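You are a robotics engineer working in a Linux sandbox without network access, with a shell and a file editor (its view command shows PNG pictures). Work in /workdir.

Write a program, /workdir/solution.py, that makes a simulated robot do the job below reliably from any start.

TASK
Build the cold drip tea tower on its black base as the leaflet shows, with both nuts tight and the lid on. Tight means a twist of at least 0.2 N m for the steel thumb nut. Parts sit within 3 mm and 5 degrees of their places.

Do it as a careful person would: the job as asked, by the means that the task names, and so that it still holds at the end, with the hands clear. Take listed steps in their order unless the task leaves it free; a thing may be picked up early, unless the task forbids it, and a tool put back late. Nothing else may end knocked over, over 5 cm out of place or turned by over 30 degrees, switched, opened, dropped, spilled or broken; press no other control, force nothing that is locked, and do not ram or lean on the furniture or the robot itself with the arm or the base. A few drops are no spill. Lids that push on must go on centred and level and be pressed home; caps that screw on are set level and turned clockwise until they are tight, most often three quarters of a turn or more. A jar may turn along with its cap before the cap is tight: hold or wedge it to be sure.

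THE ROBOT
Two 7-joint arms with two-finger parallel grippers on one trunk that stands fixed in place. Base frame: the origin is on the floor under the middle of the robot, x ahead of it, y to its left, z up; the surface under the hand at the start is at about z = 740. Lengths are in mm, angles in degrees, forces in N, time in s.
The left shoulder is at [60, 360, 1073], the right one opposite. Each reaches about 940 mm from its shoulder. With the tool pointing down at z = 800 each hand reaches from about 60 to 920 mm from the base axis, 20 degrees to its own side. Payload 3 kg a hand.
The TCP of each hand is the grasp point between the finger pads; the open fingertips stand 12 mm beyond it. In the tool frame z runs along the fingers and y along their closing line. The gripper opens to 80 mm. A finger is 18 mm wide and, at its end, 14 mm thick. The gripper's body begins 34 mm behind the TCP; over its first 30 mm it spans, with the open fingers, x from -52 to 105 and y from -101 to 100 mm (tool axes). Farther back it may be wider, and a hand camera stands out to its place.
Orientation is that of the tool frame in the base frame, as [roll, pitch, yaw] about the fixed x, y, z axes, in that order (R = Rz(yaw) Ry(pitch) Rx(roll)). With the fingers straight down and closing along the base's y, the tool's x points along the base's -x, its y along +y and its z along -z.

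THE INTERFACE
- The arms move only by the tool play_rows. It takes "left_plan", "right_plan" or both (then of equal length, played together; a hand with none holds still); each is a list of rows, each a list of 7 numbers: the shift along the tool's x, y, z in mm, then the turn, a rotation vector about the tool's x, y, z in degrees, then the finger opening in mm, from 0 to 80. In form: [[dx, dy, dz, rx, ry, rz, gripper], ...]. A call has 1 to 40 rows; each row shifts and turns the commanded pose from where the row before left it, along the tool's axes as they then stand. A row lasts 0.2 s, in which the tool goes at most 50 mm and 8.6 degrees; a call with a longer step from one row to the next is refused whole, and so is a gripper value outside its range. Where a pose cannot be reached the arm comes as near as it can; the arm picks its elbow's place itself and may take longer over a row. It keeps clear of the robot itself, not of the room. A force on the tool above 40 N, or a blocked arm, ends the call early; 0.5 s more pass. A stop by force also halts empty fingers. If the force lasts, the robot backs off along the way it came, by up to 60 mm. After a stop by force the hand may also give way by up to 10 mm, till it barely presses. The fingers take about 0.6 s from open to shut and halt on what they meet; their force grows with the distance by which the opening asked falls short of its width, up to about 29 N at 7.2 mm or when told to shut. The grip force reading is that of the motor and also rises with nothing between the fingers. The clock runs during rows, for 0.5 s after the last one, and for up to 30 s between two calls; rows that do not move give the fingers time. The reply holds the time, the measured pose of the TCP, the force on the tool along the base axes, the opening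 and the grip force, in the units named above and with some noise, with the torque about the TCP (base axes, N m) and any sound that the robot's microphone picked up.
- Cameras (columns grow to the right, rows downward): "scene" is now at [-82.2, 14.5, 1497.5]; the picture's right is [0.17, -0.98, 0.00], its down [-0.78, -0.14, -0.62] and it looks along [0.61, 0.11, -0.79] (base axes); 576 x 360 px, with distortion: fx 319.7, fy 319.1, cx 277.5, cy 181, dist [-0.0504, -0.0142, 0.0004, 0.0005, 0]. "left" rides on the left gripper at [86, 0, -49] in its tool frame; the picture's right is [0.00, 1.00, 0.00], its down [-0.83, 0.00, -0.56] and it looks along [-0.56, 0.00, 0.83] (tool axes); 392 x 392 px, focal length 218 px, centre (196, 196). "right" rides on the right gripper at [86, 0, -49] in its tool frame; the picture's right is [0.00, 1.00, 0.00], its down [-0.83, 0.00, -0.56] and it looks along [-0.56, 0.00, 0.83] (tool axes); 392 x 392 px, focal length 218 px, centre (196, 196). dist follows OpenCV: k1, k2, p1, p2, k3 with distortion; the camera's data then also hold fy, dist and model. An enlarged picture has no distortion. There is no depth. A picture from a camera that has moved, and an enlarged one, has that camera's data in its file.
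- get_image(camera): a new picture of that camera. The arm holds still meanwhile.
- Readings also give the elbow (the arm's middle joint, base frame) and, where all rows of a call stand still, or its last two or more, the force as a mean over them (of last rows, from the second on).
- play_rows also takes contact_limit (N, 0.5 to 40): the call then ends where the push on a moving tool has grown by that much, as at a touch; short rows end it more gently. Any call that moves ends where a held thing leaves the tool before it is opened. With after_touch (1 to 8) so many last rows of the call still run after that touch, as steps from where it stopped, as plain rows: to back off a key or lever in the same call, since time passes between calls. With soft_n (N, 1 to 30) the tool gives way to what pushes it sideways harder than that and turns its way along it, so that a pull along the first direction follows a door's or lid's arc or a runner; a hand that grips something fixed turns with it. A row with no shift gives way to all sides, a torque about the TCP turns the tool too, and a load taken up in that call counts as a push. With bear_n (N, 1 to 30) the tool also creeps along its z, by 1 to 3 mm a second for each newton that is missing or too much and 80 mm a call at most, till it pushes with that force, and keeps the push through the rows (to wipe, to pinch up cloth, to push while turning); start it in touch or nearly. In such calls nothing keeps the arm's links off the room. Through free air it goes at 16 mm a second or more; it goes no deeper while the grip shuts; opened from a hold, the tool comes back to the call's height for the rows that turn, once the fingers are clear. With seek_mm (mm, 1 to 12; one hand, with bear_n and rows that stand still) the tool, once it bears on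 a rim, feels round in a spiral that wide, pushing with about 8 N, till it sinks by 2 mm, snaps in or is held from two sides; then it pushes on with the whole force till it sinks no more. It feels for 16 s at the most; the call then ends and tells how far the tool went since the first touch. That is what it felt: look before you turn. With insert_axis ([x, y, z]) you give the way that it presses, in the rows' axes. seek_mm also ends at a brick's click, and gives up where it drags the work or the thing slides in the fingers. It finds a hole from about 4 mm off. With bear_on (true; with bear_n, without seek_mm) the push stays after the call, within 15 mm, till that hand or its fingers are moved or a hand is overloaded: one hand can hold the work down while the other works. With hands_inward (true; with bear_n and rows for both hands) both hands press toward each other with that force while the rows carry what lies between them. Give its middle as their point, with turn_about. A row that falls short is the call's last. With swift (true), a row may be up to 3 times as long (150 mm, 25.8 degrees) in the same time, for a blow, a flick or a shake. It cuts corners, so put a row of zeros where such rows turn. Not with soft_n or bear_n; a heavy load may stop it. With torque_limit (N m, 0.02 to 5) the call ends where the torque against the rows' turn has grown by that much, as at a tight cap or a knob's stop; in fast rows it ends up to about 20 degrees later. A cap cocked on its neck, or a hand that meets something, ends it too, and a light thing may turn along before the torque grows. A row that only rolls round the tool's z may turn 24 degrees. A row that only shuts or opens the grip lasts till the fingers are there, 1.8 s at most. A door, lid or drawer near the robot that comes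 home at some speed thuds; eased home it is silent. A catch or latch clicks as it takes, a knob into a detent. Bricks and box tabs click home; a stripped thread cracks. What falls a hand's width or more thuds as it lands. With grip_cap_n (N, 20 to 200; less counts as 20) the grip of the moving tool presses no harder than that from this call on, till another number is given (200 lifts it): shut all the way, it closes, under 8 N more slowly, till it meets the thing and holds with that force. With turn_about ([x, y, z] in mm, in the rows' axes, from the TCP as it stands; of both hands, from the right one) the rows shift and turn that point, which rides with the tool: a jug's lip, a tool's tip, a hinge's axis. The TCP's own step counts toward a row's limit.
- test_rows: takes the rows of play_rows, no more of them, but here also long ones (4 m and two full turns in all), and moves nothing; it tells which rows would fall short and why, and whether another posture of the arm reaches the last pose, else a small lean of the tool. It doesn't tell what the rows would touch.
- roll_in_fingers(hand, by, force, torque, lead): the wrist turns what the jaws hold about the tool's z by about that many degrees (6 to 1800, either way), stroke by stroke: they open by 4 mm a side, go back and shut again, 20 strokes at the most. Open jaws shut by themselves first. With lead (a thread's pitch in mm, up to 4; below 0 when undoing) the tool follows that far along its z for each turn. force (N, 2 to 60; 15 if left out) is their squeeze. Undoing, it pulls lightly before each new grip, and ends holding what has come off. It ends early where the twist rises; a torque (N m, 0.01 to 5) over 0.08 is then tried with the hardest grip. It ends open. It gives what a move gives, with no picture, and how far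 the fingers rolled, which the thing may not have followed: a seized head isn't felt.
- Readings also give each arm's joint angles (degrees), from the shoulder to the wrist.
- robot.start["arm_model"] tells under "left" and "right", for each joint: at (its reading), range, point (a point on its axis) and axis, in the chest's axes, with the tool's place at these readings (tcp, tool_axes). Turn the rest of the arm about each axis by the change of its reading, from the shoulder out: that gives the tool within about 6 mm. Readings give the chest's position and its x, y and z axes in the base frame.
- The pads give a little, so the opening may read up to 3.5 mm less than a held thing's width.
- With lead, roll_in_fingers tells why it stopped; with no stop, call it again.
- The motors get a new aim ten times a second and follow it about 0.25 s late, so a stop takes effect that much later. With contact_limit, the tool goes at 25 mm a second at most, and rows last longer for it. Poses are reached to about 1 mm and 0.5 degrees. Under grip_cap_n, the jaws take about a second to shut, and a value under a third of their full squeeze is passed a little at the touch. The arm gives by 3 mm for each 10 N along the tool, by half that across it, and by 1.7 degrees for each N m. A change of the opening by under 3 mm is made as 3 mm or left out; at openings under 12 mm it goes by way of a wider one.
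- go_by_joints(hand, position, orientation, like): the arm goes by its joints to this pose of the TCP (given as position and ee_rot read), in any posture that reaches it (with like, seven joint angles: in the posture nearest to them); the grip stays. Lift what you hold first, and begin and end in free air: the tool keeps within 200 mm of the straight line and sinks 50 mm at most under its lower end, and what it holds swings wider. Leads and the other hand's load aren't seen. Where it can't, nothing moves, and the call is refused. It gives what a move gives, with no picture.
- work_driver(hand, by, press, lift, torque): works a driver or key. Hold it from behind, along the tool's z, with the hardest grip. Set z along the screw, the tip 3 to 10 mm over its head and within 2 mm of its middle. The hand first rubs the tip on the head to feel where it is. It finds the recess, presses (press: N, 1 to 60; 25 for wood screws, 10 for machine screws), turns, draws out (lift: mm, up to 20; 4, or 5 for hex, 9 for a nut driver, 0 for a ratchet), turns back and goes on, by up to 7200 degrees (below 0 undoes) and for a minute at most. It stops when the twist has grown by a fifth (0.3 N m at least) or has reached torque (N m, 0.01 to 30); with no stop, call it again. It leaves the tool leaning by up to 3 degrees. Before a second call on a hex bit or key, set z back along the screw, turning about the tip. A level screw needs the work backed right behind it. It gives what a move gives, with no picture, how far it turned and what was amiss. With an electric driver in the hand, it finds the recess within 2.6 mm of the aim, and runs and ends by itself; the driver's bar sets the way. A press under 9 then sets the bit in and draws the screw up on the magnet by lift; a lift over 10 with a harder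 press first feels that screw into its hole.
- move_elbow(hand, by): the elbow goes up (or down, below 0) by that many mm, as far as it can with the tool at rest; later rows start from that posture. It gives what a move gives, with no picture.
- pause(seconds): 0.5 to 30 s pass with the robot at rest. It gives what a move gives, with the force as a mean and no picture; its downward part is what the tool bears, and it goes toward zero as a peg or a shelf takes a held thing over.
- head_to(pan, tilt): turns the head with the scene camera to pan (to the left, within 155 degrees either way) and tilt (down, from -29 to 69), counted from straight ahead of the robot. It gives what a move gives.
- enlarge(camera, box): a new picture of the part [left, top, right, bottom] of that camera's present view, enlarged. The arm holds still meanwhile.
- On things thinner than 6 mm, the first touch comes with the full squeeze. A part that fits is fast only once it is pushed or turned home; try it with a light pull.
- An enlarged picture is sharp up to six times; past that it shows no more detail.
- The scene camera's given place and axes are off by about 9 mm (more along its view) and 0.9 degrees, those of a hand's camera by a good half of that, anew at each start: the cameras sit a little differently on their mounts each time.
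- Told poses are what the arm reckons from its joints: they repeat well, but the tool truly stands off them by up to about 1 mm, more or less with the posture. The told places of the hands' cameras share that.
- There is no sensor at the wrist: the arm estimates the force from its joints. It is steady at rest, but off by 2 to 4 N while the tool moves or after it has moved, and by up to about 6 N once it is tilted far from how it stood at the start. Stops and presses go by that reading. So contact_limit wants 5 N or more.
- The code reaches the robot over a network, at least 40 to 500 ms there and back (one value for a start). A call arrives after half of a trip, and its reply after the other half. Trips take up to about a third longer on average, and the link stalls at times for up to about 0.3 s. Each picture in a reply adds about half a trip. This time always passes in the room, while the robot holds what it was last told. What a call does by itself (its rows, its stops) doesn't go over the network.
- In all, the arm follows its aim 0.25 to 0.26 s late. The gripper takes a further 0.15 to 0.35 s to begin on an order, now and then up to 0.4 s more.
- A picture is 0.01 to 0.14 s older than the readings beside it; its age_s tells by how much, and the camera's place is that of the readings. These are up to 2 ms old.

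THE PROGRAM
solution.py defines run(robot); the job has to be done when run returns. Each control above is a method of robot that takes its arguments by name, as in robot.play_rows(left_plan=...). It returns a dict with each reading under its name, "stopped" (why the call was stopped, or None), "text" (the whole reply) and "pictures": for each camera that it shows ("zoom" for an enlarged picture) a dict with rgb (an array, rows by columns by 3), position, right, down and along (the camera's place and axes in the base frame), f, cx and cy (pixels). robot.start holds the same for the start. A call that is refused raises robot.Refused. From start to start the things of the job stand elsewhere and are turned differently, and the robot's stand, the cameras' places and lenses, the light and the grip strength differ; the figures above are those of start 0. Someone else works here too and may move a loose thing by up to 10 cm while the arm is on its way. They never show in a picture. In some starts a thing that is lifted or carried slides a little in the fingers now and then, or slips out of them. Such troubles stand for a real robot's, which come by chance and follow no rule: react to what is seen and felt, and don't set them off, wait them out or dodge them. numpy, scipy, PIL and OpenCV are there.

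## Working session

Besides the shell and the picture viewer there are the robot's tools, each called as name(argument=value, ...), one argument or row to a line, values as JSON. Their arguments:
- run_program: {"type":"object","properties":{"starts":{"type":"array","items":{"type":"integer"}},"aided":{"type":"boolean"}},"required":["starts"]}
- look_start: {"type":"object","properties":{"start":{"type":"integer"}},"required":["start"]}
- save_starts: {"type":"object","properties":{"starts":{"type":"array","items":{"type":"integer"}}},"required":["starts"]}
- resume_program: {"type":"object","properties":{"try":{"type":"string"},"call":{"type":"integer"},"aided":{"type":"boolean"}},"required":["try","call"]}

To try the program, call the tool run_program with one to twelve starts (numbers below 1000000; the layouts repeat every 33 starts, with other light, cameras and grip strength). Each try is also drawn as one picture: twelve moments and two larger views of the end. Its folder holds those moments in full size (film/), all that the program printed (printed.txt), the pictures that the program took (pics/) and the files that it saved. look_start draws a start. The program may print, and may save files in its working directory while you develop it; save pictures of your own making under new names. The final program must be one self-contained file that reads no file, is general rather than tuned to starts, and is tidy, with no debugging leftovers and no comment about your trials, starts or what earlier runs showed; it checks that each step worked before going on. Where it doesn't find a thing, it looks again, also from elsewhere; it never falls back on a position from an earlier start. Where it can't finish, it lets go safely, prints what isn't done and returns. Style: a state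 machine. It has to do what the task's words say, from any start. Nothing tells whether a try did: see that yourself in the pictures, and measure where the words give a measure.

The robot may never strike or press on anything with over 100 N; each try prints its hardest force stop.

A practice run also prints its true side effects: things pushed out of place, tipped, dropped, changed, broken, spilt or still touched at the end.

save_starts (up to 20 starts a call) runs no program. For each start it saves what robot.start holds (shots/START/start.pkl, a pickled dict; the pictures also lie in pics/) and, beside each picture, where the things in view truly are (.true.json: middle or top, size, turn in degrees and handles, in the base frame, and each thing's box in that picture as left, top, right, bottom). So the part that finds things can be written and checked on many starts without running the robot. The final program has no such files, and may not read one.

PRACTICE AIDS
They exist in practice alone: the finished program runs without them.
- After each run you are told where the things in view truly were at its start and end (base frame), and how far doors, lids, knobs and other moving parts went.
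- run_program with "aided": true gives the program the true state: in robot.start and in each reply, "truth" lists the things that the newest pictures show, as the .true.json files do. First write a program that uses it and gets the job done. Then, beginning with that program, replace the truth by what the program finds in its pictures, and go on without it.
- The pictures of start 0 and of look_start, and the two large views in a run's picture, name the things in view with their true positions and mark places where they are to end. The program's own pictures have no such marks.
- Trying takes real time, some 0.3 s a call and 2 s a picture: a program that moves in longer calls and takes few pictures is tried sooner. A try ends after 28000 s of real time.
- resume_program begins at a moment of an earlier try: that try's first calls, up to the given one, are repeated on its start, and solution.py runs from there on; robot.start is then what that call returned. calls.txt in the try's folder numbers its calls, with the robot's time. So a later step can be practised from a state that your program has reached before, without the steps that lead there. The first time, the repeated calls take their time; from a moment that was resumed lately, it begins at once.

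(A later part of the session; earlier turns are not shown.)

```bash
    def held(self):
        """The held body where it now is."""
        return Body(self.load.shape, self.pose @ self.load.pose)

    def corners(self):
        """Of the hand and its load, in the tool's frame."""
        loads = [corners_of(self.load)] if self.load else []
        return np.vstack([PALM.corners, finger_shape(round(self.width)).corners, *loads])

    # ----- short moves, by rows

    def play(self, poses, **options):
        """Plays a row for each pose, and tells whether all of them ran."""
        for first in range(0, len(poses), 40):
            rows, aim = [], self.aim
            for pose in poses[first:first + 40]:
                step, aim = inverse(aim) @ pose, pose
                rows.append(np.r_[step[:3, 3], rotation_vector(step[:3, :3]), self.opening].tolist())
            self.read(self.robot.play_rows(**{self.side + "_plan": rows}, **options))
            distance, angle = apart(aim, self.pose)
            self.aim = self.pose if self.stopped or distance > 3 or angle > 1 else aim
            self.check_load()
            if self.stopped or distance > 15 or angle > 5:
                return False
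        return True

    def glide(self, goal, pace, **options):
        return self.play(self.chain.between(self.aim, goal, pace), **options)

    def go(self, goal, pace=40.0):
        if not self.glide(goal, pace):
            raise Trouble(f"the {self.side} arm was stopped ({self.stopped or 'out of reach'})")

    def rise(self, way, pace=25.0):
        self.go(shifted(self.aim, way * UP), pace)

    def steer(self, goal, point=(0, 0, 0), tolerance=0.4, tries=4):
        """Corrects the pose in small steps till a point that rides on the tool is where it belongs."""
        for attempt in range(tries):
            error = apply(goal, point) - apply(self.pose, point)
            turn = rotation_vector(goal[:3, :3] @ self.pose[:3, :3].T)
            if length(error * [1, 1, 0.3]) < tolerance and length(turn) < 1.1 * tolerance:
                break
            gain = 0.9 if attempt == 0 and length(error) > 1.5 else 0.6
            axes = rotation(gain * turn * (length(turn) > 0.5 * tolerance)) @ self.aim[:3, :3]
            nearer = pose_of(apply(self.aim, point) + gain * error - axes @ point, axes)
            if not self.glide(nearer, 4.0, contact_limit=TOUCH):
                break

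    def lower(self, stretches, limit=TOUCH, up=UP):
        """Goes down by stretches of (way, way in a row), and tells whether it touched something."""
        steps = [way / np.ceil(way / pace) for way, pace in stretches if way > 0
                 for _ in range(int(np.ceil(way / pace)))]
        return not self.play([shifted(self.aim, -way * up) for way in np.cumsum(steps)], contact_limit=limit)

    def feel_in(self):
        """Feels around under a light push till the load sinks on."""
        self.play([self.aim] * 2, bear_n=TOUCH, seek_mm=2.0)
        self.aim = self.pose

    # ----- long moves, by the joints

    def leg(self, start, end, cloud, floor=0.0, first=None):
        """The stops between two sets of coordinates, and the least gap on the way through them."""
        change = abs(end - start)
        count = int(max(change[0] / 50, change[1:3].max() / 260, length(change[4:]) / 55)) + 2
        poses = self.chain.poses(np.linspace(start, end, count))
        joints, ease = self.chain.solve(poses)
        if first is not None:
            joints[0], ease[0] = first, 0
        if ease.min() < 0:
            return Leg([], -np.inf)
        path = np.vstack([np.linspace(a, b, int(max(abs(b - a) / [2, 2, 2, 2, 5, 5, 8])) + 2)
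                          for a, b in zip(joints, joints[1:])])
        if lowest(self.chain.forward(path)[0], self.corners()).min() < floor:
            return Leg([], -np.inf)
        gaps = self.chain.gaps(path, cloud, self.width, self.load)
        # A leg out of a tight place is as good as it can be if it gets no tighter.
        gap = ROOM if not floor and gaps.min() > gaps[0] - 1 else gaps.min()
        return Leg(list(zip(poses, joints)), min(gap, ROOM))

    def exits(self, place, height, cloud, first=None):
        """The two best legs from a place up to a height, each with the coordinates of its end."""
        ends = [(place[0], np.clip(place[1], 330, radius), height, place[3], *share * place[4:].round(1))
                for share, radius in itertools.product((1, 0), (900, 740, 620))]
        legs = [(self.leg(place, end, cloud, first=first), end) for end in np.array([*dict.fromkeys(ends)])]
        return sorted((entry for entry in legs if entry[0].gap > 3), key=lambda entry: -entry[0].gap)[:2]

    def route(self, goal, cloud, floor):
        """The stops of the lowest way to the goal that is in reach and has room all along."""
        start, end = self.chain.coordinates(np.array([self.pose, goal]))
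        best = Leg([], 3.0)
        for height in max(start[2], end[2]) + np.array([0, 40, 80, 130, 190, 260, 340]):
            exits = self.exits(start, height, cloud, self.joints), self.exits(end, height, cloud)
            for (up, over_start), (down, over_end) in itertools.product(*exits):
                over = self.leg(over_start, over_end, cloud, floor)
                gap = min(up.gap, over.gap, down.gap)
                if gap > best.gap:
                    best = Leg(up.stops[1:] + over.stops[1:] + down.stops[-2::-1], gap)
                if best.gap >= ROOM:
                    return best.stops
        if not best.stops:
            raise Trouble(f"the {self.side} arm has no free way")
        return best.stops

    def travel(self, goal, cloud, floor):
        """Goes to the goal; on the level part of the way, hand and load stay over the floor."""
        for pose, joints in self.route(goal, cloud, floor):
            if max(apart(self.aim, pose)) > 1.5:
                self.swing(pose, joints)

    def swing(self, pose, joints):
        angles = Rotation.from_matrix(pose[:3, :3]).as_euler("xyz", degrees=True)
        try:
            self.read(self.robot.go_by_joints(hand=self.side, position=pose[:3, 3].tolist(),
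                                              orientation=angles.tolist(), like=joints.tolist()))
        except self.robot.Refused:
            self.go(pose)
            return
        arrived = not self.stopped and apart(self.pose, pose)[0] < 5
        self.aim = pose if arrived else self.pose
        self.check_load()
        if not arrived:
            raise Trouble(f"the {self.side} arm was stopped on its way ({self.stopped})")

    # ----- the fingers and the camera

    def set_fingers(self, opening):
        self.opening = float(np.clip(opening, 0, 80))
        self.play([self.aim])

    def take(self, load, width):
        """Shuts the fingers on a body of that width, and tells whether they hold it."""
        self.set_fingers(width + 0.5)
        self.set_fingers(width - 12)
        if -5 < self.width - width < 3:
            self.load = load
        return self.load is not None

    def let_go(self, opening):
        self.load = None
        self.set_fingers(min(opening, self.width + 3.5))
        self.set_fingers(opening)

    def screw(self, torque, pitch):
        """Turns on what the fingers hold, and tells whether it has got that tight."""
        self.load = None
        self.read(self.robot.roll_in_fingers(hand=self.side, by=1800, force=15, torque=torque, lead=pitch))
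        self.aim, self.opening = self.pose, self.width
        return "torque asked for" in (self.stopped or "")

    def frame_around(self, points):
        """The part of the camera's picture that just holds the points; None for all of it."""
        local = apply(inverse(self.pose @ CAMERA_MOUNT @ self.camera.mount), points)
        pixels = CAMERA_SIZE / 2 + CAMERA_FOCAL * local[:, :2] / np.maximum(local[:, 2:], 1)
        pixels = np.clip(pixels, 0, CAMERA_SIZE)
        side = int(np.clip(1.1 * np.ptp(pixels, axis=0).max() + 8, 66, CAMERA_SIZE))
        left, top = np.clip((pixels.min(0) + pixels.max(0) - side) / 2, 0, CAMERA_SIZE - side).astype(int)
        return (left, top, left + side, top + side) if side < 0.9 * CAMERA_SIZE else None

    def look(self, box=None):
        """A picture from the hand's camera, or of a part of its view."""
        if box is None:
            picture = self.robot.get_image(camera=self.side)["pictures"][self.side]
        else:
            picture = self.robot.enlarge(camera=self.side, box=[*map(int, box)])["pictures"]["zoom"]
        view, expected = View(picture, self.camera), self.pose @ CAMERA_MOUNT
        self.camera.offsets.append(np.r_[view.told[:3, 3] - expected[:3, 3],
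                                         rotation_vector(view.told[:3, :3] @ expected[:3, :3].T)])
        view.place()
        view.tool = view.nominal @ inverse(CAMERA_MOUNT)
        hand = (HOUSING, finger_shape(round(self.width)))
        view.riders = [Body(shape, inverse(CAMERA_MOUNT)) for shape in hand]
        return view

    def look_at(self, *bodies):
        return self.look(self.frame_around(corners_of(*bodies)))
EOF
cat > src/e_scene.py <<'EOF'
# ---------------------------------------------------------------------------------------------
# The things on the table
# ---------------------------------------------------------------------------------------------

# A part goes into its support at x along it.  Its foot meets the support at the height "entry"
# and comes to rest at the height "seat", where it is pressed with "press" N.  The fingertips
# have to stay over the height "rim".  Heights are counted from the support's foot.
Step = namedtuple("Step", "part support x entry seat press rim", defaults=(TOUCH, 0.0))
NUT_SEAT = UPPER_SHOULDER + SHELF_THICKNESS
STEPS = (
    Step("flask", "base", 0.0, RING_TOP, PLATE_TOP),
    Step("dark shelf", "base", 0.0, UPPER_SHOULDER, LOWER_SHOULDER),
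    Step("green glass", "dark shelf", 0.0, SHELF_THICKNESS, SHELF_THICKNESS - SPIGOT),
    Step("sieve", "green glass", 0.0, GREEN_HEIGHT, GREEN_FLOOR, rim=GREEN_HEIGHT),
    Step("pale shelf", "base", 0.0, POST_TOP, UPPER_SHOULDER),
    Step("first nut", "base", -POST_X, POST_TOP, NUT_SEAT),
    Step("second nut", "base", POST_X, POST_TOP, NUT_SEAT),
    Step("blue glass", "pale shelf", 0.0, SHELF_THICKNESS, SHELF_THICKNESS - SPIGOT),
    Step("lid", "blue glass", 0.0, BLUE_HEIGHT, BLUE_HEIGHT - LID_PLUG, press=12.0),
)
# The plainest parts are looked for first, so that the others cannot be mistaken for them.
SEARCH_ORDER = ("blue glass", "green glass", "flask", "pale shelf", "dark shelf", "lid", "sieve",
                "first nut", "second nut")
WORK_AREA = ((170, -520), (1040, 560))
SEEN = 0.5                  # the least match of a thing that counts as seen


class Scene:
    """Where the things are thought to be."""

    def __init__(self):
        self.places = {}            # the pose of each thing that has been found and is not held
        self.built = []             # the parts that are in the tower and have been checked
        self.table = None           # the outline of the table top
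        self.disturbed = False      # whether parts may have fallen over

    def body(self, name):
        return Body(SHAPES[name], self.places[name])

    def bodies(self, *left_out):
        return [self.body(name) for name in self.places if name not in left_out]

    def tower(self):
        return [self.body(name) for name in ["base", *self.built]]

    def over_base(self, point, margin=0.0):
        return (abs(apply(inverse(self.places["base"]), point)[:2]) < np.add((90, 60), margin)).all()

    def tower_top(self):
        return corners_of(*(body for body in self.bodies() if self.over_base(body.pose[:3, 3])))[:, 2].max()

    def seat(self, step, height=None):
        """A part's pose in the middle of its support, or at a height over it."""
        return self.places[step.support] @ frame((step.x, 0, step.seat if height is None else height))

    def place(self, step):
        """The point where a part's foot belongs, however its support sits in the tower."""
        return np.r_[apply(self.places["base"], (step.x, 0, 0))[:2], self.seat(step)[2, 3]]

    def put(self, name, pose):
        """Notes a thing's pose; the whole tower goes along with any of its parts."""
        old = self.places.get(name, pose)
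        pose = SHAPES[name].aligned(pose, old)
        if name == "base" or name in self.built:
            turn = bearing(pose[:3, 0]) - bearing(old[:3, 0]) if SHAPES[name].symmetry == 180 else 0.0
            change = frame((*pose[:2, 3], 0), turn) @ frame((*-old[:2, 3], 0))
            for member in {"base", *self.built} & set(self.places):
                self.places[member] = change @ self.places[member]
        if name not in self.places or name not in ("base", *self.built):
            self.places[name] = pose

    def target(self, name):
        """The shape by which a thing is measured, and the bodies that may hide it."""
        if name == "base":
            return Tower(self.tower()), self.bodies("base", *self.built)
        return SHAPES[name], self.bodies(name)

    def accept(self, name, views, fits, held=()):
        """Notes the fit that matches best, if it matches well enough, and tells whether it does."""
        shape, others = self.target(name)
        matches = [fit.quality + 0.2 * colour_match(views, Body(shape, fit.pose), [*others, *held])
                   if fit.quality > SEEN - 0.2 else 0.0 for fit in fits]
        if max(matches, default=0) < SEEN:
            return False
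        self.put(name, fits[np.argmax(matches)].pose)
        return True

    def find_table(self, views):
        chart = Chart(views, self.bodies(), cell=8.0)
        seen = cv2.morphologyEx(np.uint8(chart.layer("table", 0) > 0.5), cv2.MORPH_OPEN, np.ones((5, 5)))
        things = [body.pose[:2, 3] for body in self.bodies()]
        self.table = cv2.convexHull(np.float32([*chart.cells[seen > 0], *things]))

    def on_table(self, point, margin):
        return cv2.pointPolygonTest(self.table, (float(point[0]), float(point[1])), True) > margin

    def find_leaflet(self, views):
        others = self.bodies("leaflet")
        for rough in Chart(views, others, cell=4.0).candidates(SHAPES["leaflet"], 1):
            if rough.quality > 0.4:
                leaflet = Body(SHAPES["leaflet"], rough.pose)
                self.places["leaflet"] = measure(views, leaflet, others, reach=45.0, turn=7.0).pose

    def find(self, name, views, around=None, reach=150.0):
        """Looks for a thing on the table, everywhere or around a point."""
        shape, others = self.target(name)
        low, high = WORK_AREA if around is None else (around[:2] - reach - 120, around[:2] + reach + 120)
        allowed = None if around is None else lambda cells: length(cells - around[:2]) < reach
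        chart = Chart(views, others, low, high)
        standing = [(measure(views, Body(shape, rough.pose), others, reach=9.0), rough.quality)
                    for rough in chart.candidates(shape, 5, allowed)]
        standing = [(fit.quality + colours, fit) for fit, colours in standing if fit.quality > SEEN - 0.15]
        fits = [max(standing, key=lambda entry: entry[0])[1]] if standing else []
        if self.disturbed and shape.colour:
            for point in chart.blobs(shape, 8 if shape.colour == "edge" else 3, allowed):
                fits += measure_fallen(views, shape, point, others) if self.on_table(point, 0) else []
        return self.accept(name, views, fits)

    def find_on_top(self, name, views):
        """Looks for a part on the base plate and on the shelves."""
        shape, others = self.target(name)
        tops = [apply(body.pose, body.shape.boxes[0][1] * UP) for body in others if body.shape.symmetry == 180]
        return any(self.accept(name, views, measure_fallen(views, shape, top, others, 84.0)) for top in tops)

    def find_in_tower(self, step, views):
        """Looks for a part in its seat, or caught on the way into it."""
        shape, others = self.target(step.part)
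        seated = measure(views, Body(shape, self.seat(step)), others, 3.0, 2.0)
        offsets = grid(span(3, 1.5), span(3, 1.5), np.arange(0, step.entry - step.seat + 4, 1.5))
        rough = search(views, shape, [seated.pose], offsets, others, 1.5).pose
        slack = resting_slack(shape, rough, side=1.0, height=3.0, tilt=3.0)
        caught = refine(views, Body(shape, rough), others, slack)
        return self.accept(step.part, views, [caught if caught.quality > seated.quality + 0.1 else seated])

    def confirm(self, name, views, reach=6.0, held=()):
        """Measures a thing where it is thought to be, and tells whether it is there."""
        shape, others = self.target(name)
        fit = measure(views, Body(shape, self.places[name]), [*others, *held], reach, turn=min(6.0, reach))
        return self.accept(name, views, [fit], held)

    def locate(self, name, views, held=()):
        """Measures a thing; if it has been moved, looks around for it."""
        return self.confirm(name, views, 12.0, held) or self.find(name, views, self.places[name][:3, 3])

    def review(self, views):
        """Locates the loose parts that the pictures show well, and names those that are gone."""
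        loose = [name for name in SEARCH_ORDER if name in self.places and name not in self.built]
        return [name for name in loose
                if max(view.share(self.body(name), self.bodies(name)) for view in views) > 0.6
                and not self.locate(name, views)]

    def adjust(self, name, views, held):
        """Corrects a thing's pose by what little of it the pictures show; tells whether it is there."""
        body = self.body(name)
        slack = resting_slack(*body, side=0.8, height=0.2, turn=0.15)
        fit = refine(views, body, [*self.bodies(name), *held], slack, (1.6, 1.1, 0.7))
        if fit.quality > 0.4:
            self.put(name, fit.pose)
        return fit.quality > 0.4
EOF
cat > src/e_tplan.py <<'EOF'
# ---------------------------------------------------------------------------------------------
# Grips, and the choice among them
# ---------------------------------------------------------------------------------------------

# pose is the tool's in the part's frame; seats tells whether the part can go into the tower so.
Grip = namedtuple("Grip", "pose width opening cost seats", defaults=(False,))
# lift is the way from the pose back to where the hand is free.
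Pick = namedtuple("Pick", "arm grip pose lift merit")
# The tool's pose for letting go of a part, the part's after that, and whether it can go on from there.
Rest = namedtuple("Rest", "tool pose useful")

HOVER = 100.0
MOST_TILT = 51.0
TIP_GAP = 2.5               # between the fingertips and what a part rests on


def round_grips(height, slanted_height, width, opening):
    """Grips on a standing round part; slanted ones reach farther."""
    grips = [Grip(tool_pose((0, 0, height), 0), width, opening, 0, True)]
    for tilt in (-15, 15, -30, 30, -45, 45):
        grips.append(Grip(tool_pose((0, 0, slanted_height), 0, tilt), width, opening, abs(tilt) / 6))
    return grips + [Grip(tool_pose((6, 0, slanted_height), 0, -48), width, opening, 14)]


def shelf_grips(hole, low):
    """Grips on a shelf.  If it sits low, the hand passes the posts only with a finger in its hole."""
    inner = np.sqrt(hole ** 2 - 9 ** 2)
    grips = [Grip(tool_pose((0, side * (29 + inner) / 2, 14.5), 0), 29 - inner, 43 - inner, 20 * (not low), True)
             for side in (-1, 1)]
    for x, tilt in itertools.product((0, -30, 30, -60, 60), (0, -18, 18, -33, 33)):
        cost = abs(tilt) / 6 + abs(x) / 15
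        grips.append(Grip(tool_pose((x, 0, 15 + 2 * bool(tilt)), 0, tilt), 58, 80, cost, not (low or cost)))
    for tilt in (0, -12, 12, -22, 22):
        inner = np.sqrt(hole ** 2 - (9 + abs(tilt) / 14) ** 2)
        pose = tool_pose(((82 + inner) / 2, -tilt / 12, 16.5), 90, tilt)
        grips.append(Grip(pose, 82 - inner, 80, 8 + abs(tilt) / 3))
    return grips


STANDING_GRIPS = {
    "flask": round_grips(48, 46, 56, 76),
    "dark shelf": shelf_grips(19, low=True),
    "green glass": round_grips(64, 64, 52, 76),
    "sieve": round_grips(57, 53, 14, 40),
    "pale shelf": shelf_grips(16, low=False),
    "first nut": round_grips(16, 17, 25, 48),
    "second nut": round_grips(16, 17, 25, 48),
    "blue glass": round_grips(80, 82, 58, 80),
    "lid": round_grips(28, 29, 18, 44),
}
# For fallen parts: the grip's height on the axis where the fingers lean against it by 45, 90
# and 135 degrees, the width there, and the opening.
FALLEN_GRIPS = {
    "flask": ((44, 28, 16), 56, 76),
    "green glass": ((64, 50, 28), 52, 74),
    "sieve": ((52, 49, 49), 14, 40),
    "first nut": ((15, 10, 6), 25, 48),
    "second nut": ((15, 10, 6), 25, 48),
    "blue glass": ((82, 55, 29), 58, 80),
    "lid": ((10, 10, 8), 59, 80),
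}


def grips_for(name, pose):
    if not posture(pose):
        return STANDING_GRIPS[name]
    (heights, width, opening), grips = FALLEN_GRIPS[name], []
    for slant, side in itertools.product((0, -15, 15, -30, 30, -38, 38, -45, 45, -50, 50), (-1, 1)):
        tilt = wrapped(side * (lean(pose) + slant))
        height = np.interp(abs(tilt), (45, 90, 135), heights)
        grips.append(Grip(tool_pose((0, 0, height), 0, tilt), width, opening, abs(slant) / 6))
    return grips


def workable(tools):
    """Which of the tool poses point down enough, with a closing line that is level enough."""
    return (tools[..., 2, 2] < -np.cos(np.radians(MOST_TILT))) & (abs(tools[..., 2, 1]) < 0.45)


def ways_to_rest(shape, grip_pose, opening):
    """For a part held so: pairs of the tool's pose at letting go and the part's, most upright first.

    They are counted from a point of the table.  The part may be let go a little tipped.
    """
    ways = []
    for rest in shape.leans:
        for share, side in itertools.product((0, 0.5, -0.5, 1, -1), (1, -1) if 0 < rest < 180 else (1,)):
            tool = shape.resting(side * rest + share * shape.steady) @ grip_pose
            short = max(0.0, 1.5 - lowest(tool, finger_shape(round(opening)).corners))
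            if workable(tool) and short < 4 and lowest(tool, PALM.corners) + short > 3.5:
                ways.append((shifted(tool, short * UP), shape.resting(side * rest)))
            if not shape.steady:
                break
    return ways


def best_pose(arm, poses, cloud, opening, lift):
    """Of some tool poses that are come at from above, the index of the roomiest, and its merit."""
    ways = np.linspace(0, lift, int(lift / 35) + 2)
    joints, ease = arm.chain.solve(backed(poses[:, None], ways).reshape(-1, 4, 4))
    joints, ease = joints.reshape(len(poses), -1, 7), ease.reshape(len(poses), -1).min(1)
    merit = np.full(len(poses), -np.inf)
    for index in np.flatnonzero(ease >= 0):
        gap = arm.chain.gaps(joints[index], cloud, opening).min()
        if gap >= 2.5:
            merit[index] = 12 * np.log(min(gap, 40) / 3) + 6 * np.log(min(ease[index] + 1, 40))
    return merit.argmax(), merit.max()


# The wrist's twist, the hand's height, and the direction in which the camera then sees the base.
BASE_VIEWS = ((0, 1130, 0, 0), (-70, 1070, 0.5, -0.3), (-30, 1070, -0.5, -0.3), (30, 1050, 0, -0.45),
              (90, 1070, 0.5, -0.3), (125, 1070, -0.5, -0.3))


class Planner:
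    """Chooses hands, grips and places."""

    def __init__(self, scene, arms):
        self.scene, self.arms = scene, arms

    def cloud(self, arm, *left_out):
        """What that arm has to keep clear of while the other is stowed."""
        return np.vstack([cloud_of(self.scene.bodies(*left_out))]
                         + [other.stowed for other in self.arms if other is not arm])

    def cloud_at_seat(self, arm, step):
        return self.cloud(arm, step.part, *[step.support] * bool(step.rim))

    def views_of_base(self, arm):
        """Tool poses that show the base from several sides and distances."""
        middle, cloud, found = self.scene.places["base"][:3, 3] + 105 * UP, self.cloud(arm), []
        outwards = bearing(middle - arm.chain.shoulder)
        for twist, height, aside, down in BASE_VIEWS:
            for share, tilt in itertools.product((1.0, 0.75, 0.5), (0, 10, 20)):
                pose = tool_pose((0, 0, height), outwards + share * twist * arm.chain.sense, tilt)
                camera = pose @ CAMERA_MOUNT
                ray, way = camera[:3, :3] @ [aside * arm.chain.sense, down, 1], middle - camera[:3, 3]
                pose = shifted(pose, way - ray * way[2] / ray[2])
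                joints, ease = arm.chain.solve(pose[None])
                if ease[0] > 8 and arm.chain.gaps(joints, cloud, 80)[0] > ROOM:
                    found.append(pose)
                    break
        return found

    def seating(self, arm, step, grip_pose, opening):
        """The best tool pose that seats the part held so, and its merit."""
        seat = self.scene.seat(step)
        poses = seat @ SHAPES[step.part].spins @ grip_pose
        lift = self.scene.tower_top() + 30 - seat[2, 3]
        index, merit = best_pose(arm, poses, self.cloud_at_seat(arm, step), opening, lift)
        return poses[index], merit

    def seaters(self, step):
        """The pairs of arm and grip that can seat the part, each with its merit."""
        merits = [(arm, grip, self.seating(arm, step, grip.pose, grip.width + 6)[1])
                  for arm in self.arms for grip in STANDING_GRIPS[step.part] if grip.seats]
        return [entry for entry in merits if np.isfinite(entry[2])]

    def picks(self, step, pose, choices):
        """The ways to take the part at that pose, best first; a choice is an arm, a grip and a merit."""
        shape, found = SHAPES[step.part], []
        level = lowest(pose, shape.corners)
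        lift = max(HOVER, (self.scene.tower_top() + 30 - level) * self.scene.over_base(pose[:3, 3]))
        if step.rim and length((pose[:3, 3] - self.scene.place(step))[:2]) < 5:
            level = self.scene.seat(step, step.rim)[2, 3] - TIP_GAP / 2
            clouds = {arm: self.cloud_at_seat(arm, step) for arm in self.arms}
        else:
            clouds = {arm: self.cloud(arm, step.part) for arm in self.arms}
        for arm, grip, bonus in choices:
            tools = pose @ shape.spins @ grip.pose
            short = np.maximum(0, level + TIP_GAP - lowest(tools, finger_shape(round(grip.opening)).corners))
            tools = backed(tools, short / way_out(tools)[:, 2].clip(0.1))[workable(tools) & (short < 9)]
            if len(tools):
                index, merit = best_pose(arm, tools, clouds[arm], grip.opening, lift)
                merit += bonus - grip.cost - 20 * abs(tools[index, 2, 1])
                found += [Pick(arm, grip, tools[index], lift, merit)] if np.isfinite(merit) else []
        return sorted(found, key=lambda pick: -pick.merit)

    def useful_picks(self, step, pose, seaters):
        """The picks that get a standing part into the tower, or a fallen one more upright."""
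        if not posture(pose):
            return self.picks(step, pose, seaters)
        choices = []
        for grip in grips_for(step.part, pose):
            ways = ways_to_rest(SHAPES[step.part], grip.pose, grip.opening)
            if ways and posture(ways[0][1]) < posture(pose):
                choices += [(arm, grip, 0.0) for arm in self.arms]
        return self.picks(step, pose, choices)

    def spots(self, name):
        """Poses on the table with room around them for the part, the best first."""
        shape, cloud = SHAPES[name], cloud_of(self.scene.bodies(name))
        level, found = np.column_stack([cloud[:, :2], np.full(len(cloud), TABLE + 5)]), []
        yaws = np.arange(0, 180, 30) if shape.symmetry == 180 else [0]
        for x, y, yaw in grid(np.arange(280, 820, 35), np.arange(-420, 420, 35), yaws):
            pose = frame((x, y, TABLE), yaw)
            room = length(level - pose[:3, 3]).min() - shape.radius
            if shape.symmetry == 180 and -55 < room < 70:
                room = shape.distance(apply(inverse(pose), level)).min()
            if room > 22 and self.scene.on_table((x, y), 90):
                found.append((apart(pose, self.scene.places["base"])[0] / 10 - min(room, 70), pose))
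        return [pose for _, pose in sorted(found, key=lambda entry: entry[0])]

    def relay(self, step, arm, load, opening, seaters):
        """Where to set a held part down, as upright as can be, so that it can go on from there."""
        cloud, spots = self.cloud(arm, step.part), self.spots(step.part)[:90]
        best, most = None, -np.inf
        for tool, rest in ways_to_rest(load.shape, inverse(load.pose), opening):
            good = 0
            for spot in spots:
                placings = spot @ load.shape.spins
                index, merit = best_pose(arm, placings @ tool, cloud, opening, HOVER)
                if np.isfinite(merit):
                    onward = self.useful_picks(step, placings[index] @ rest, seaters)
                    good += bool(onward)
                    merit += onward[0].merit - good if onward else -1000
                if merit > most:
                    best, most = Rest(placings[index] @ tool, placings[index] @ rest, bool(onward)), merit
                if good == 6:
                    break
            if good:
                break
        return best

    def choose(self, step):
        """How to take the part, and whether it can go straight into the tower."""
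        shape, pose, seaters = *self.scene.body(step.part), self.seaters(step)
        if not seaters:
            raise Trouble("neither hand has room to put the part into the tower")
        useful = self.useful_picks(step, pose, seaters)
        if useful and not posture(pose):
            return useful[0], True
        choices = itertools.product(self.arms, grips_for(step.part, pose), [0.0])
        for picks, worst in ((useful, posture(pose) - 1), (self.picks(step, pose, choices), posture(pose))):
            for pick in picks[:6]:
                load = Body(shape, inverse(pick.pose) @ shape.aligned(pose, pick.pose))
                rest = self.relay(step, pick.arm, load, pick.grip.opening, seaters)
                if rest and rest.useful and posture(rest.pose) <= worst:
                    return pick, False
        raise Trouble("neither hand can get at the part")
EOF
mv src/e_tplan.py src/f_planner.py; mv src/f_task.py src/g_task.py
cat > src/g_task.py <<'EOF'
# ---------------------------------------------------------------------------------------------
# The job
# ---------------------------------------------------------------------------------------------

class State(enum.Enum):
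    """Each value is the name of the Builder's method for that state."""
    PARK = "park"
    FIND_BASE = "find_base"
    CALIBRATE = "calibrate"
    SURVEY = "survey"
    CHOOSE = "choose"
    APPROACH = "approach"
    GRASP = "grasp"
    LIFT = "lift"
    SET_DOWN = "set_down"
    CARRY = "carry"
    ALIGN = "align"
    INSERT = "insert"
    TIGHTEN = "tighten"
    SETTLE = "settle"
    RELEASE = "release"
    CHECK = "check"
    RECOVER = "recover"
    ABANDON = "abandon"
    FINISH = "finish"
    DONE = "done"


OVER_PARTS, OVER_ALL = TABLE + 100, TABLE + 285
GAP = 7.0                   # between a part and its support, for the last look
NUT_TORQUE, NUT_PITCH = 0.35, 1.25
WELL_PLACED, PLACED = 1.8, 3.0
MOST_TROUBLES, MOST_PICKS, MOST_REGRIPS = 7, 16, 2      # for each part
# Where a part is aimed, try after try, beside the measured middle of its seat.
NUDGES = ((0, 0), (0, 0), (0.9, 0), (-0.5, 0.8), (-0.5, -0.8), (-1.7, 0), (0.9, 1.5), (0.9, -1.5))
QUARTERS = [(x, y, x + 200, y + 200) for x in (0, 192) for y in (0, 192)]
# Where a hand looks at the table from: x, y outwards on its own side, z, yaw inwards, tilt.
VIEWPOINTS = ((470, 220, 1230, 0, -15), (680, 150, 1120, 0, -15), (380, 330, 1120, 60, -5),
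              (640, 300, 1120, 110, -5), (420, 60, 1130, -50, -10))


class Builder:
    """The state machine: each state is a method that returns the next state."""

    def __init__(self, robot):
        self.robot, self.scene = robot, Scene()
        self.arms = [Arm(robot, "left"), Arm(robot, "right")]
        self.planner = Planner(self.scene, self.arms)
        self.steps = list(STEPS)    # those still to do
        self.count = Counter()      # of the troubles and tries with the present part
        self.arm = self.pick = None
        self.direct = False         # whether the pick takes the part straight into the tower
        self.tight = False          # whether the present part, if a nut, has reached its torque

    def run(self):
        state = State.PARK
        while state is not State.DONE:
            try:
                state = getattr(self, state.value)()
            except (Trouble, self.robot.Refused) as trouble:
                print(f"{state.value}, {self.step.part if self.steps else 'at the end'}: {trouble}")
                state = self.after_trouble(state)
        left = ", ".join(step.part for step in self.steps)
        print(f"Not done; these are not in the tower: {left}." if left else "The tower is built.")

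    def after_trouble(self, state):
        self.count["troubles"] += 1
        if state in (State.ABANDON, State.FINISH):
            return State.FINISH if state is State.ABANDON else State.DONE
        if self.count["troubles"] > MOST_TROUBLES:
            return State.ABANDON
        return state if state in (State.PARK, State.FIND_BASE, State.CALIBRATE) else State.RECOVER

    @property
    def step(self):
        return self.steps[0]

    @property
    def is_nut(self):
        return self.step.part.endswith("nut")

    @property
    def is_shelf(self):
        return self.step.part.endswith("shelf")

    # ----- moving and looking

    def other(self, arm):
        return self.arms[arm is self.arms[0]]

    def floor(self):
        return OVER_PARTS if "leaflet" in self.scene.places else OVER_ALL

    def stow(self, arm):
        if apart(arm.pose, arm.home)[0] > 10:
            other = self.other(arm)
            cloud = np.vstack([cloud_of(self.scene.bodies()), other.chain.cloud(other.joints)])
            arm.travel(arm.home, cloud, self.floor())

    def travel(self, arm, goal):
        self.stow(self.other(arm))
        arm.travel(goal, self.planner.cloud(arm), self.floor())

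    def back_off(self, arm):
        """Takes the hand and its load up, as far as the arm can, till they are clear of what is near."""
        near = "base" in self.scene.places and self.scene.over_base(arm.pose[:3, 3], 20)
        way = (self.scene.tower_top() + 23 if near else OVER_PARTS) - lowest(arm.pose, arm.corners())
        if way > 0:
            arm.glide(backed(arm.aim, way), 15.0)

    def measure_load(self, view):
        """Finds out how the part sits in the fingers, and returns it as the picture shows it."""
        fit = measure_held(view, self.arm.load)
        if fit.quality < 0.4:
            raise Trouble("the part is not seen in the fingers")
        self.arm.load = Body(self.arm.load.shape, fit.pose)
        return Body(self.arm.load.shape, view.tool @ fit.pose)

    def locate(self, name, view, held=()):
        if not self.scene.locate(name, [view], held):
            raise Trouble(f"the {name} is not where it was")

    def over_seat(self, height):
        """The tool pose that holds the part's foot at this height over its support's."""
        shape, pose = self.arm.held
        return shape.aligned(self.scene.seat(self.step, height), pose) @ inverse(self.arm.load.pose)

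    def height_of(self, z):
        return z - self.scene.places[self.step.support][2, 3]

    def foot_height(self):
        return self.height_of(self.arm.held.pose[2, 3])

    def rest_height(self):
        """The lowest height to which the fingers can take the part's foot."""
        fingertips = self.height_of(lowest(self.arm.pose, finger_shape(0).corners))
        return max(self.step.seat, self.foot_height() - fingertips + self.step.rim + 1.2)

    # ----- getting ready

    def park(self):
        for arm in self.arms:
            arm.rise(max(0.0, OVER_ALL + 40 - arm.pose[2, 3]))
        for arm in self.arms:
            self.stow(arm)
        return State.FIND_BASE

    def find_base(self):
        camera = Camera()
        for pan, tilt in ((0, 50), (20, 45), (-20, 55)):
            self.robot.head_to(pan=pan, tilt=tilt)
            view = View(self.robot.get_image(camera="scene")["pictures"]["scene"], camera)
            for fit in Chart([view], [], cell=4.0).candidates(SHAPES["base"], 1):
                if fit.quality > 0.5:
                    self.scene.places["base"] = fit.pose
                    return State.CALIBRATE
        raise Trouble("the base is not seen")

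    def calibrate(self):
        """Each hand's camera finds its own mount from pictures of the base."""
        for arm in self.arms:
            sightings, base, arm.camera.mount = [], self.scene.places["base"], np.eye(4)
            for pose in self.planner.views_of_base(arm):
                self.travel(arm, pose)
                if not sightings:
                    chart = Chart([arm.look()], [], base[:2, 3] - 280, base[:2, 3] + 280)
                    base = next((fit.pose for fit in chart.candidates(SHAPES["base"], 1)), base)
                view = arm.look(arm.frame_around(apply(base, ROUGH_BASE.corners * 1.15)))
                fit, sighting = sight_base(view, base, 25.0)
                if fit.quality > 0.6:
                    sightings.append(sighting)
                    base, miss = calibrate(arm.camera, sightings, base)
                    self.scene.places["base"] = base
            if len(sightings) < 4 or miss > 1.0:
                raise Trouble(f"the {arm.side} camera's pictures of the base do not agree")
        return State.SURVEY

    def survey(self):
        """Looks over the table, from one place after another, till every thing is found."""
        scene, part, views = self.scene, self.step.part, []
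        for x, y, z, yaw, tilt in VIEWPOINTS:
            first = not views
            for arm in self.arms[::-1]:
                self.travel(arm, tool_pose((x, y * arm.outwards, z), -yaw * arm.outwards, tilt))
                views += [arm.look(box) for box in QUARTERS]
            if first and scene.disturbed:
                scene.locate("base", views)
                for name in scene.review(views):
                    del scene.places[name]
            if "leaflet" not in scene.places:
                scene.find_leaflet(views)
            for name in SEARCH_ORDER:
                if name not in scene.places:
                    scene.find(name, views)
            if scene.disturbed and part not in scene.places and not scene.find_in_tower(self.step, views):
                scene.find_on_top(part, views)
            scene.find_table(views)
            if len(scene.places) == len(SHAPES):
                break
        for name in ("leaflet", part):
            if name not in scene.places:
                raise Trouble(f"the {name} is not seen")
        return State.CHOOSE

    # ----- taking a part

    def choose(self):
        if self.step.part not in self.scene.places:
            return State.SURVEY
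        self.count["picks"] += 1
        if self.count["picks"] > MOST_PICKS:
            return State.ABANDON
        self.pick, self.direct = self.planner.choose(self.step)
        self.arm = self.pick.arm
        return State.APPROACH

    def approach(self):
        """Comes over the part and looks whether it and its neighbours are as they were."""
        name, arm, scene = self.step.part, self.arm, self.scene
        planned = dict(scene.places)
        arm.set_fingers(self.pick.grip.opening)
        self.travel(arm, backed(self.pick.pose, self.pick.lift))
        view = arm.look()
        scene.review([view])
        self.locate(name, view)
        if scene.disturbed and abs(lowest(*scene.body(name)[::-1][:1], SHAPES[name].corners) - TABLE) < 3:
            scene.find(name, [arm.look_at(scene.body(name))], apply(scene.places[name], SHAPES[name].middle), 25)
        moved = max(apart(pose, scene.places[other])[0] for other, pose in planned.items())
        if moved > 10 or SHAPES[name].symmetry != 30 and apart(planned[name], scene.places[name])[1] > 8:
            return State.CHOOSE
        self.follow_part(planned[name])
        return State.GRASP

    def follow_part(self, before):
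        """Moves the pick's pose along with the part's newly measured one."""
        self.pick = self.pick._replace(pose=self.scene.places[self.step.part] @ inverse(before) @ self.pick.pose)

    def grasp(self):
        """Goes down to the part, with a look at it half way and one at the end, and shuts the fingers."""
        name, arm, scene = self.step.part, self.arm, self.scene
        arm.go(backed(self.pick.pose, self.pick.lift))
        up = way_out(self.pick.pose)
        for way, pace in ((35.0, 5.0), (0.0, 2.5)):
            if arm.lower([((arm.pose - self.pick.pose)[:3, 3] @ up - way, pace)], up=up):
                raise Trouble("the hand met something on its way to the part")
            before = scene.places[name]
            if not scene.confirm(name, [arm.look_at(scene.body(name))], 4.0):
                raise Trouble("the part is not under the fingers")
            self.follow_part(before)
            arm.steer(backed(self.pick.pose, way), tolerance=0.7, tries=2)
        # The fingers will centre the part between them, and leave it as it is in the other two ways.
        pose = SHAPES[name].aligned(scene.places[name], self.pick.pose)
        planned, found = inverse(self.pick.pose) @ pose, inverse(arm.pose) @ pose
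        load = Body(SHAPES[name], shifted(planned, (found - planned)[:3, 3] * [1, 0, 1]))
        if not arm.take(load, self.pick.grip.width):
            raise Trouble("the fingers did not shut on the part")
        del scene.places[name]
        self.count["nudges"] = self.count["setbacks"] = 0
        return State.LIFT

    def lift(self):
        """Lifts the part; one that has been taken again in its seat stays in there."""
        step, arm = self.step, self.arm
        aside = length((arm.held.pose - self.scene.seat(step))[:2, 3])
        if self.direct and aside < 3 and lean(arm.held.pose) < 3 and self.foot_height() < step.entry - 2:
            if self.is_nut:
                return State.TIGHTEN
            arm.rise(2.0)
            self.measure_load(arm.look_at(arm.held))
            return State.INSERT
        arm.go(backed(arm.aim, self.pick.lift), 25.0)
        return State.CARRY if self.direct else State.SET_DOWN

    def set_down(self):
        """Puts the part on a free spot from which it can be taken anew."""
        step, arm, opening = self.step, self.arm, self.pick.grip.opening
        self.measure_load(arm.look_at(arm.held))
        rest = self.planner.relay(step, arm, arm.load, opening, self.planner.seaters(step))
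        if rest is None:
            raise Trouble("there is no free spot for the part")
        letting_go = rest.tool @ arm.load.pose
        self.travel(arm, backed(rest.tool, HOVER))
        view = arm.look()
        self.scene.review([view])
        self.measure_load(view)
        goal = letting_go @ inverse(arm.load.pose)
        goal = shifted(goal, max(0.0, TABLE + 1.5 - lowest(goal, finger_shape(round(opening)).corners)) * UP)
        arm.go(backed(goal, HOVER))
        spare = min(4.0, lowest(goal, finger_shape(round(opening)).corners) - TABLE - 1.5)
        arm.lower([(HOVER - 6, 5.0), (6 + spare, 0.8)], up=way_out(goal))
        if arm.pose[2, 3] > goal[2, 3] + 5:
            raise Trouble("the part met something over the table")
        self.scene.places[step.part] = rest.pose
        arm.let_go(opening)
        arm.go(backed(arm.aim, HOVER), 25.0)
        self.locate(step.part, arm.look())
        return State.CHOOSE

    # ----- putting it into the tower

    def carry(self):
        """Brings the part over the tower and measures both."""
        step, arm, seat = self.step, self.arm, self.scene.seat(self.step)
        seated, merit = self.planner.seating(arm, step, inverse(arm.load.pose), self.pick.grip.width + 6)
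        if not np.isfinite(merit) or not workable(seated):
            return State.SET_DOWN
        over = shifted(seated, (self.scene.tower_top() + 25 - seat[2, 3]) * UP)
        if self.is_shelf:
            # It would hide the posts, so it is held aside: away from the hand, or towards the arm.
            side = (seat - seated)[:3, 3] + (arm.chain.shoulder - seat[:3, 3]) / 100
            over = shifted(over, 77 * np.sign(side @ seat[:3, 1]) * seat[:3, 1])
        self.travel(arm, over)
        view = arm.look()
        self.locate("base", view, [self.measure_load(view)])
        return State.ALIGN

    def align(self):
        """Holds the part just over its seat, looks at both, and steers the one over the other."""
        step, arm, scene = self.step, self.arm, self.scene
        if self.foot_height() > step.entry + GAP + 3:
            arm.go(self.over_seat(max(step.entry + GAP, self.height_of(scene.tower_top() + 12))), 15.0)
            if arm.lower([(self.foot_height() - step.entry - GAP, 4.0)]):
                raise Trouble("the part met something over its place")
        corners = arm.load.shape.corners
        around = [apply(arm.held.pose, corners * [1.3, 1.3, 0.8]),
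                  apply(scene.seat(step, step.entry - 8), corners * [1.3, 1.3, 0])]
        view = arm.look(arm.frame_around(np.vstack(around)))
        held = [self.measure_load(view)]
        if not self.is_shelf and not scene.adjust(step.support, [view], held):
            self.locate("base", arm.look(), held)
        goal = shifted(self.over_seat(step.entry + GAP - 3), (*NUDGES[self.count["nudges"]], 0))
        if apart(arm.pose, goal)[0] > 12:
            raise Trouble("the part and its seat are far apart")
        arm.steer(goal, arm.load.pose[:3, 3])
        return State.INSERT

    def insert(self):
        """Lowers the part into its seat; if it catches, lifts it for another try."""
        step, arm, height = self.step, self.arm, self.foot_height()
        if self.is_nut:
            arm.lower([(height - step.seat, 0.7)])
            if self.foot_height() < step.entry - 1.2:
                return State.TIGHTEN
        else:
            inside, nearly = min(height, step.entry - 3), self.rest_height() + 2
            caught = arm.lower([(height - inside, 0.8), (inside - nearly, max(1.0, (inside - nearly) / 30))])
            if caught and self.is_shelf and nearly < self.foot_height() < step.entry - 2:
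                arm.feel_in()
            if self.foot_height() < nearly + 1.5:
                return State.SETTLE
        self.count["nudges"] += 1
        if self.count["nudges"] >= len(NUDGES):
            self.count["nudges"] = 0
            raise Trouble("the part does not go in")
        arm.rise(step.entry + GAP - self.foot_height(), 6.0)
        return State.ALIGN

    def tighten(self):
        step, arm = self.step, self.arm
        self.scene.places[step.part] = self.scene.seat(step)
        deepest = arm.pose[2, 3] - (self.foot_height() - step.seat) - 2.5
        for _ in range(5):
            self.tight = arm.screw(NUT_TORQUE, NUT_PITCH)
            if arm.stopped or arm.pose[2, 3] < deepest:
                break
        return State.RELEASE

    def settle(self):
        """Uses the seat's play to bring the part nearer to the tower's middle, and presses it home."""
        step, arm, rest = self.step, self.arm, self.rest_height()
        inwards = self.scene.place(step) - self.scene.seat(step)[:3, 3]
        goal = shifted(self.over_seat(rest + 2), inwards * min(1.0, 0.6 / (length(inwards) + 1e-6)))
        arm.steer(goal, arm.load.pose[:3, 3], tries=3)
        arm.lower([(self.foot_height() - rest + step.press / 2 * (rest <= step.seat), 0.6)], step.press)
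        if self.foot_height() > rest + 2:
            raise Trouble("the part does not go home")
        return State.RELEASE

    def release(self):
        step, arm = self.step, self.arm
        self.scene.places[step.part] = self.scene.seat(step)
        arm.let_go(self.pick.grip.width + (16 if step.rim else 6))
        arm.rise(max(45.0, self.scene.tower_top() + 35 - arm.pose[2, 3]), 15.0)
        return State.CHECK

    def check(self):
        """Measures the part against the tower; one that sits badly or is not tight is taken again."""
        step, arm, scene = self.step, self.arm, self.scene
        self.locate("base", arm.look_at(*scene.tower()))
        if not scene.find_in_tower(step, [arm.look_at(scene.body(step.part))]):
            raise Trouble("the part is not seen in its place")
        pose = scene.places[step.part]
        allowed = WELL_PLACED if self.count["regrips"] < MOST_REGRIPS else PLACED
        if length(pose[:3, 3] - scene.place(step)) > allowed or lean(pose) > 3 or self.is_nut and not self.tight:
            self.count["regrips"] += 1
            return State.CHOOSE
        scene.built.append(step.part)
        del self.steps[0]
        self.count, self.tight = Counter(), False
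        return State.CHOOSE if self.steps else State.FINISH

    # ----- after a trouble, and at the end

    def recover(self):
        """Backs off; a part that is still held is tried again, any other is looked for anew."""
        step, arm, scene = self.step, self.arm, self.scene
        if arm is None:
            return State.SURVEY
        if not arm.load:
            arm.set_fingers(max(arm.opening, self.pick.grip.width + 6))
        self.back_off(arm)
        if arm.load:
            self.count["setbacks"] += 1
            return State.CARRY if self.direct and self.count["setbacks"] == 1 else State.SET_DOWN
        scene.disturbed = True
        scene.places.pop(step.part, None)
        if scene.over_base(arm.pose[:3, 3]):
            if scene.find_in_tower(step, [arm.look_at(Body(SHAPES[step.part], scene.seat(step)))]):
                return State.CHECK
        return State.SURVEY

    def abandon(self):
        """Gives the job up; a part that is still held is put on the table."""
        if self.arm and self.arm.load:
            self.back_off(self.arm)
            self.set_down()
        return State.FINISH

    def finish(self):
        for arm in self.arms:
            if arm.load:
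                arm.lower([(lowest(arm.pose, arm.corners()) - TABLE + 3, 3.0)])
                arm.let_go(arm.width + 10)
            self.back_off(arm)
        for arm in self.arms:
            self.stow(arm)
        return State.DONE


def run(robot):
    Builder(robot).run()
EOF
grep -h "roll_in" runs/011_start1/log.txt | cut -c1-420 | head -4
```

```text
grep: runs/011_start1/log.txt: No such file or directory
```

```bash
cd /workdir && grep -h "roll_in" runs/011_start1/printed.txt runs/010_start*/printed.txt runs/009*/printed.txt | cut -c1-520 | head -4; grep -h "left the tool" runs/01*/printed.txt | cut -c1-400 | head -3
```

```text
[ 779.0 c310]     roll_in_fingers r [486.2, 51.7, 969.5] [-179.3, -0.3, 136.6] F [-0.8, -0.2, 0.0] M [-0.06, -0.31, 0.03] w 37.8 j3 18.6  ['fingers rolled: 1090.0', 'strokes: 7']
[ 842.8 c311]     roll_in_fingers r [485.9, 51.7, 966.4] [-179.4, -0.9, 126.3] F [-1.7, -0.9, 0.2] M [-0.01, -0.54, -0.14] w 37.8 j3 10.9  ['fingers rolled: 910.0', 'strokes: 6']
[ 878.1 c312]     roll_in_fingers r [485.7, 51.6, 966.1] [179.5, -0.9, -179.8] F [0.8, -0.1, -0.4] M [-0.24, 0.03, -0.18] w 37.4 j3 16.3 the twist at the wrist rose to the torque asked for ['fingers rolled: 148.0', 'strokes: 4', 'stopped: the twist at the wrist rose to the torque asked for']
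[1104.0 c386]     roll_in_fingers r [613.8, 46.8, 970.5] [-179.5, -0.9, 107.3] F [-0.6, -1.4, -1.2] M [-0.17, -0.42, -0.18] w 37.8 j3 -4.5  ['stops so far: 1, the hardest at 40 N', 'fingers rolled: 940.0', 'strokes: 6']
[ 575.1 c246]     rows7 r [316.7, 104.0, 880.2] [-179.9, 0.0, -170.4] F [0.6, 0.2, -0.5] M [-0.11, 0.06, -0.02] w 2.2 j3 25.1 stopped in row 5 (right hand): the held thing left the tool; the commanded pose is now the measured one ['stopped in row 5 (right hand): the held thing left the tool; the commanded pose is now the measured one']
[ 257.3 c105]     rows15 l [593.2, -147.8, 1005.4] [-179.8, 0.2, 179.5] F [-1.5, -0.7, -0.1] M [0.27, -0.26, -0.12] w 0.0 j3 120.5 stopped in row 8 (left hand): the held thing left the tool; the commanded pose is now the measured one ['heard: thud', 'stopped in row 8 (left hand): the held thing left the tool; the commanded pose is now the measured one']
[ 909.5 c328]     rows7 r [584.6, 178.4, 839.2] [-179.9, -15.1, -64.8] F [-0.7, 0.2, -0.2] M [-0.09, -0.34, -0.19] w 12.6 j3 19.2 stopped in row 5 (right hand): the held thing left the tool; the commanded pose is now the measured one ['stopped in row 5 (right hand): the held thing left the tool; the commanded pose is now the measured one']
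```

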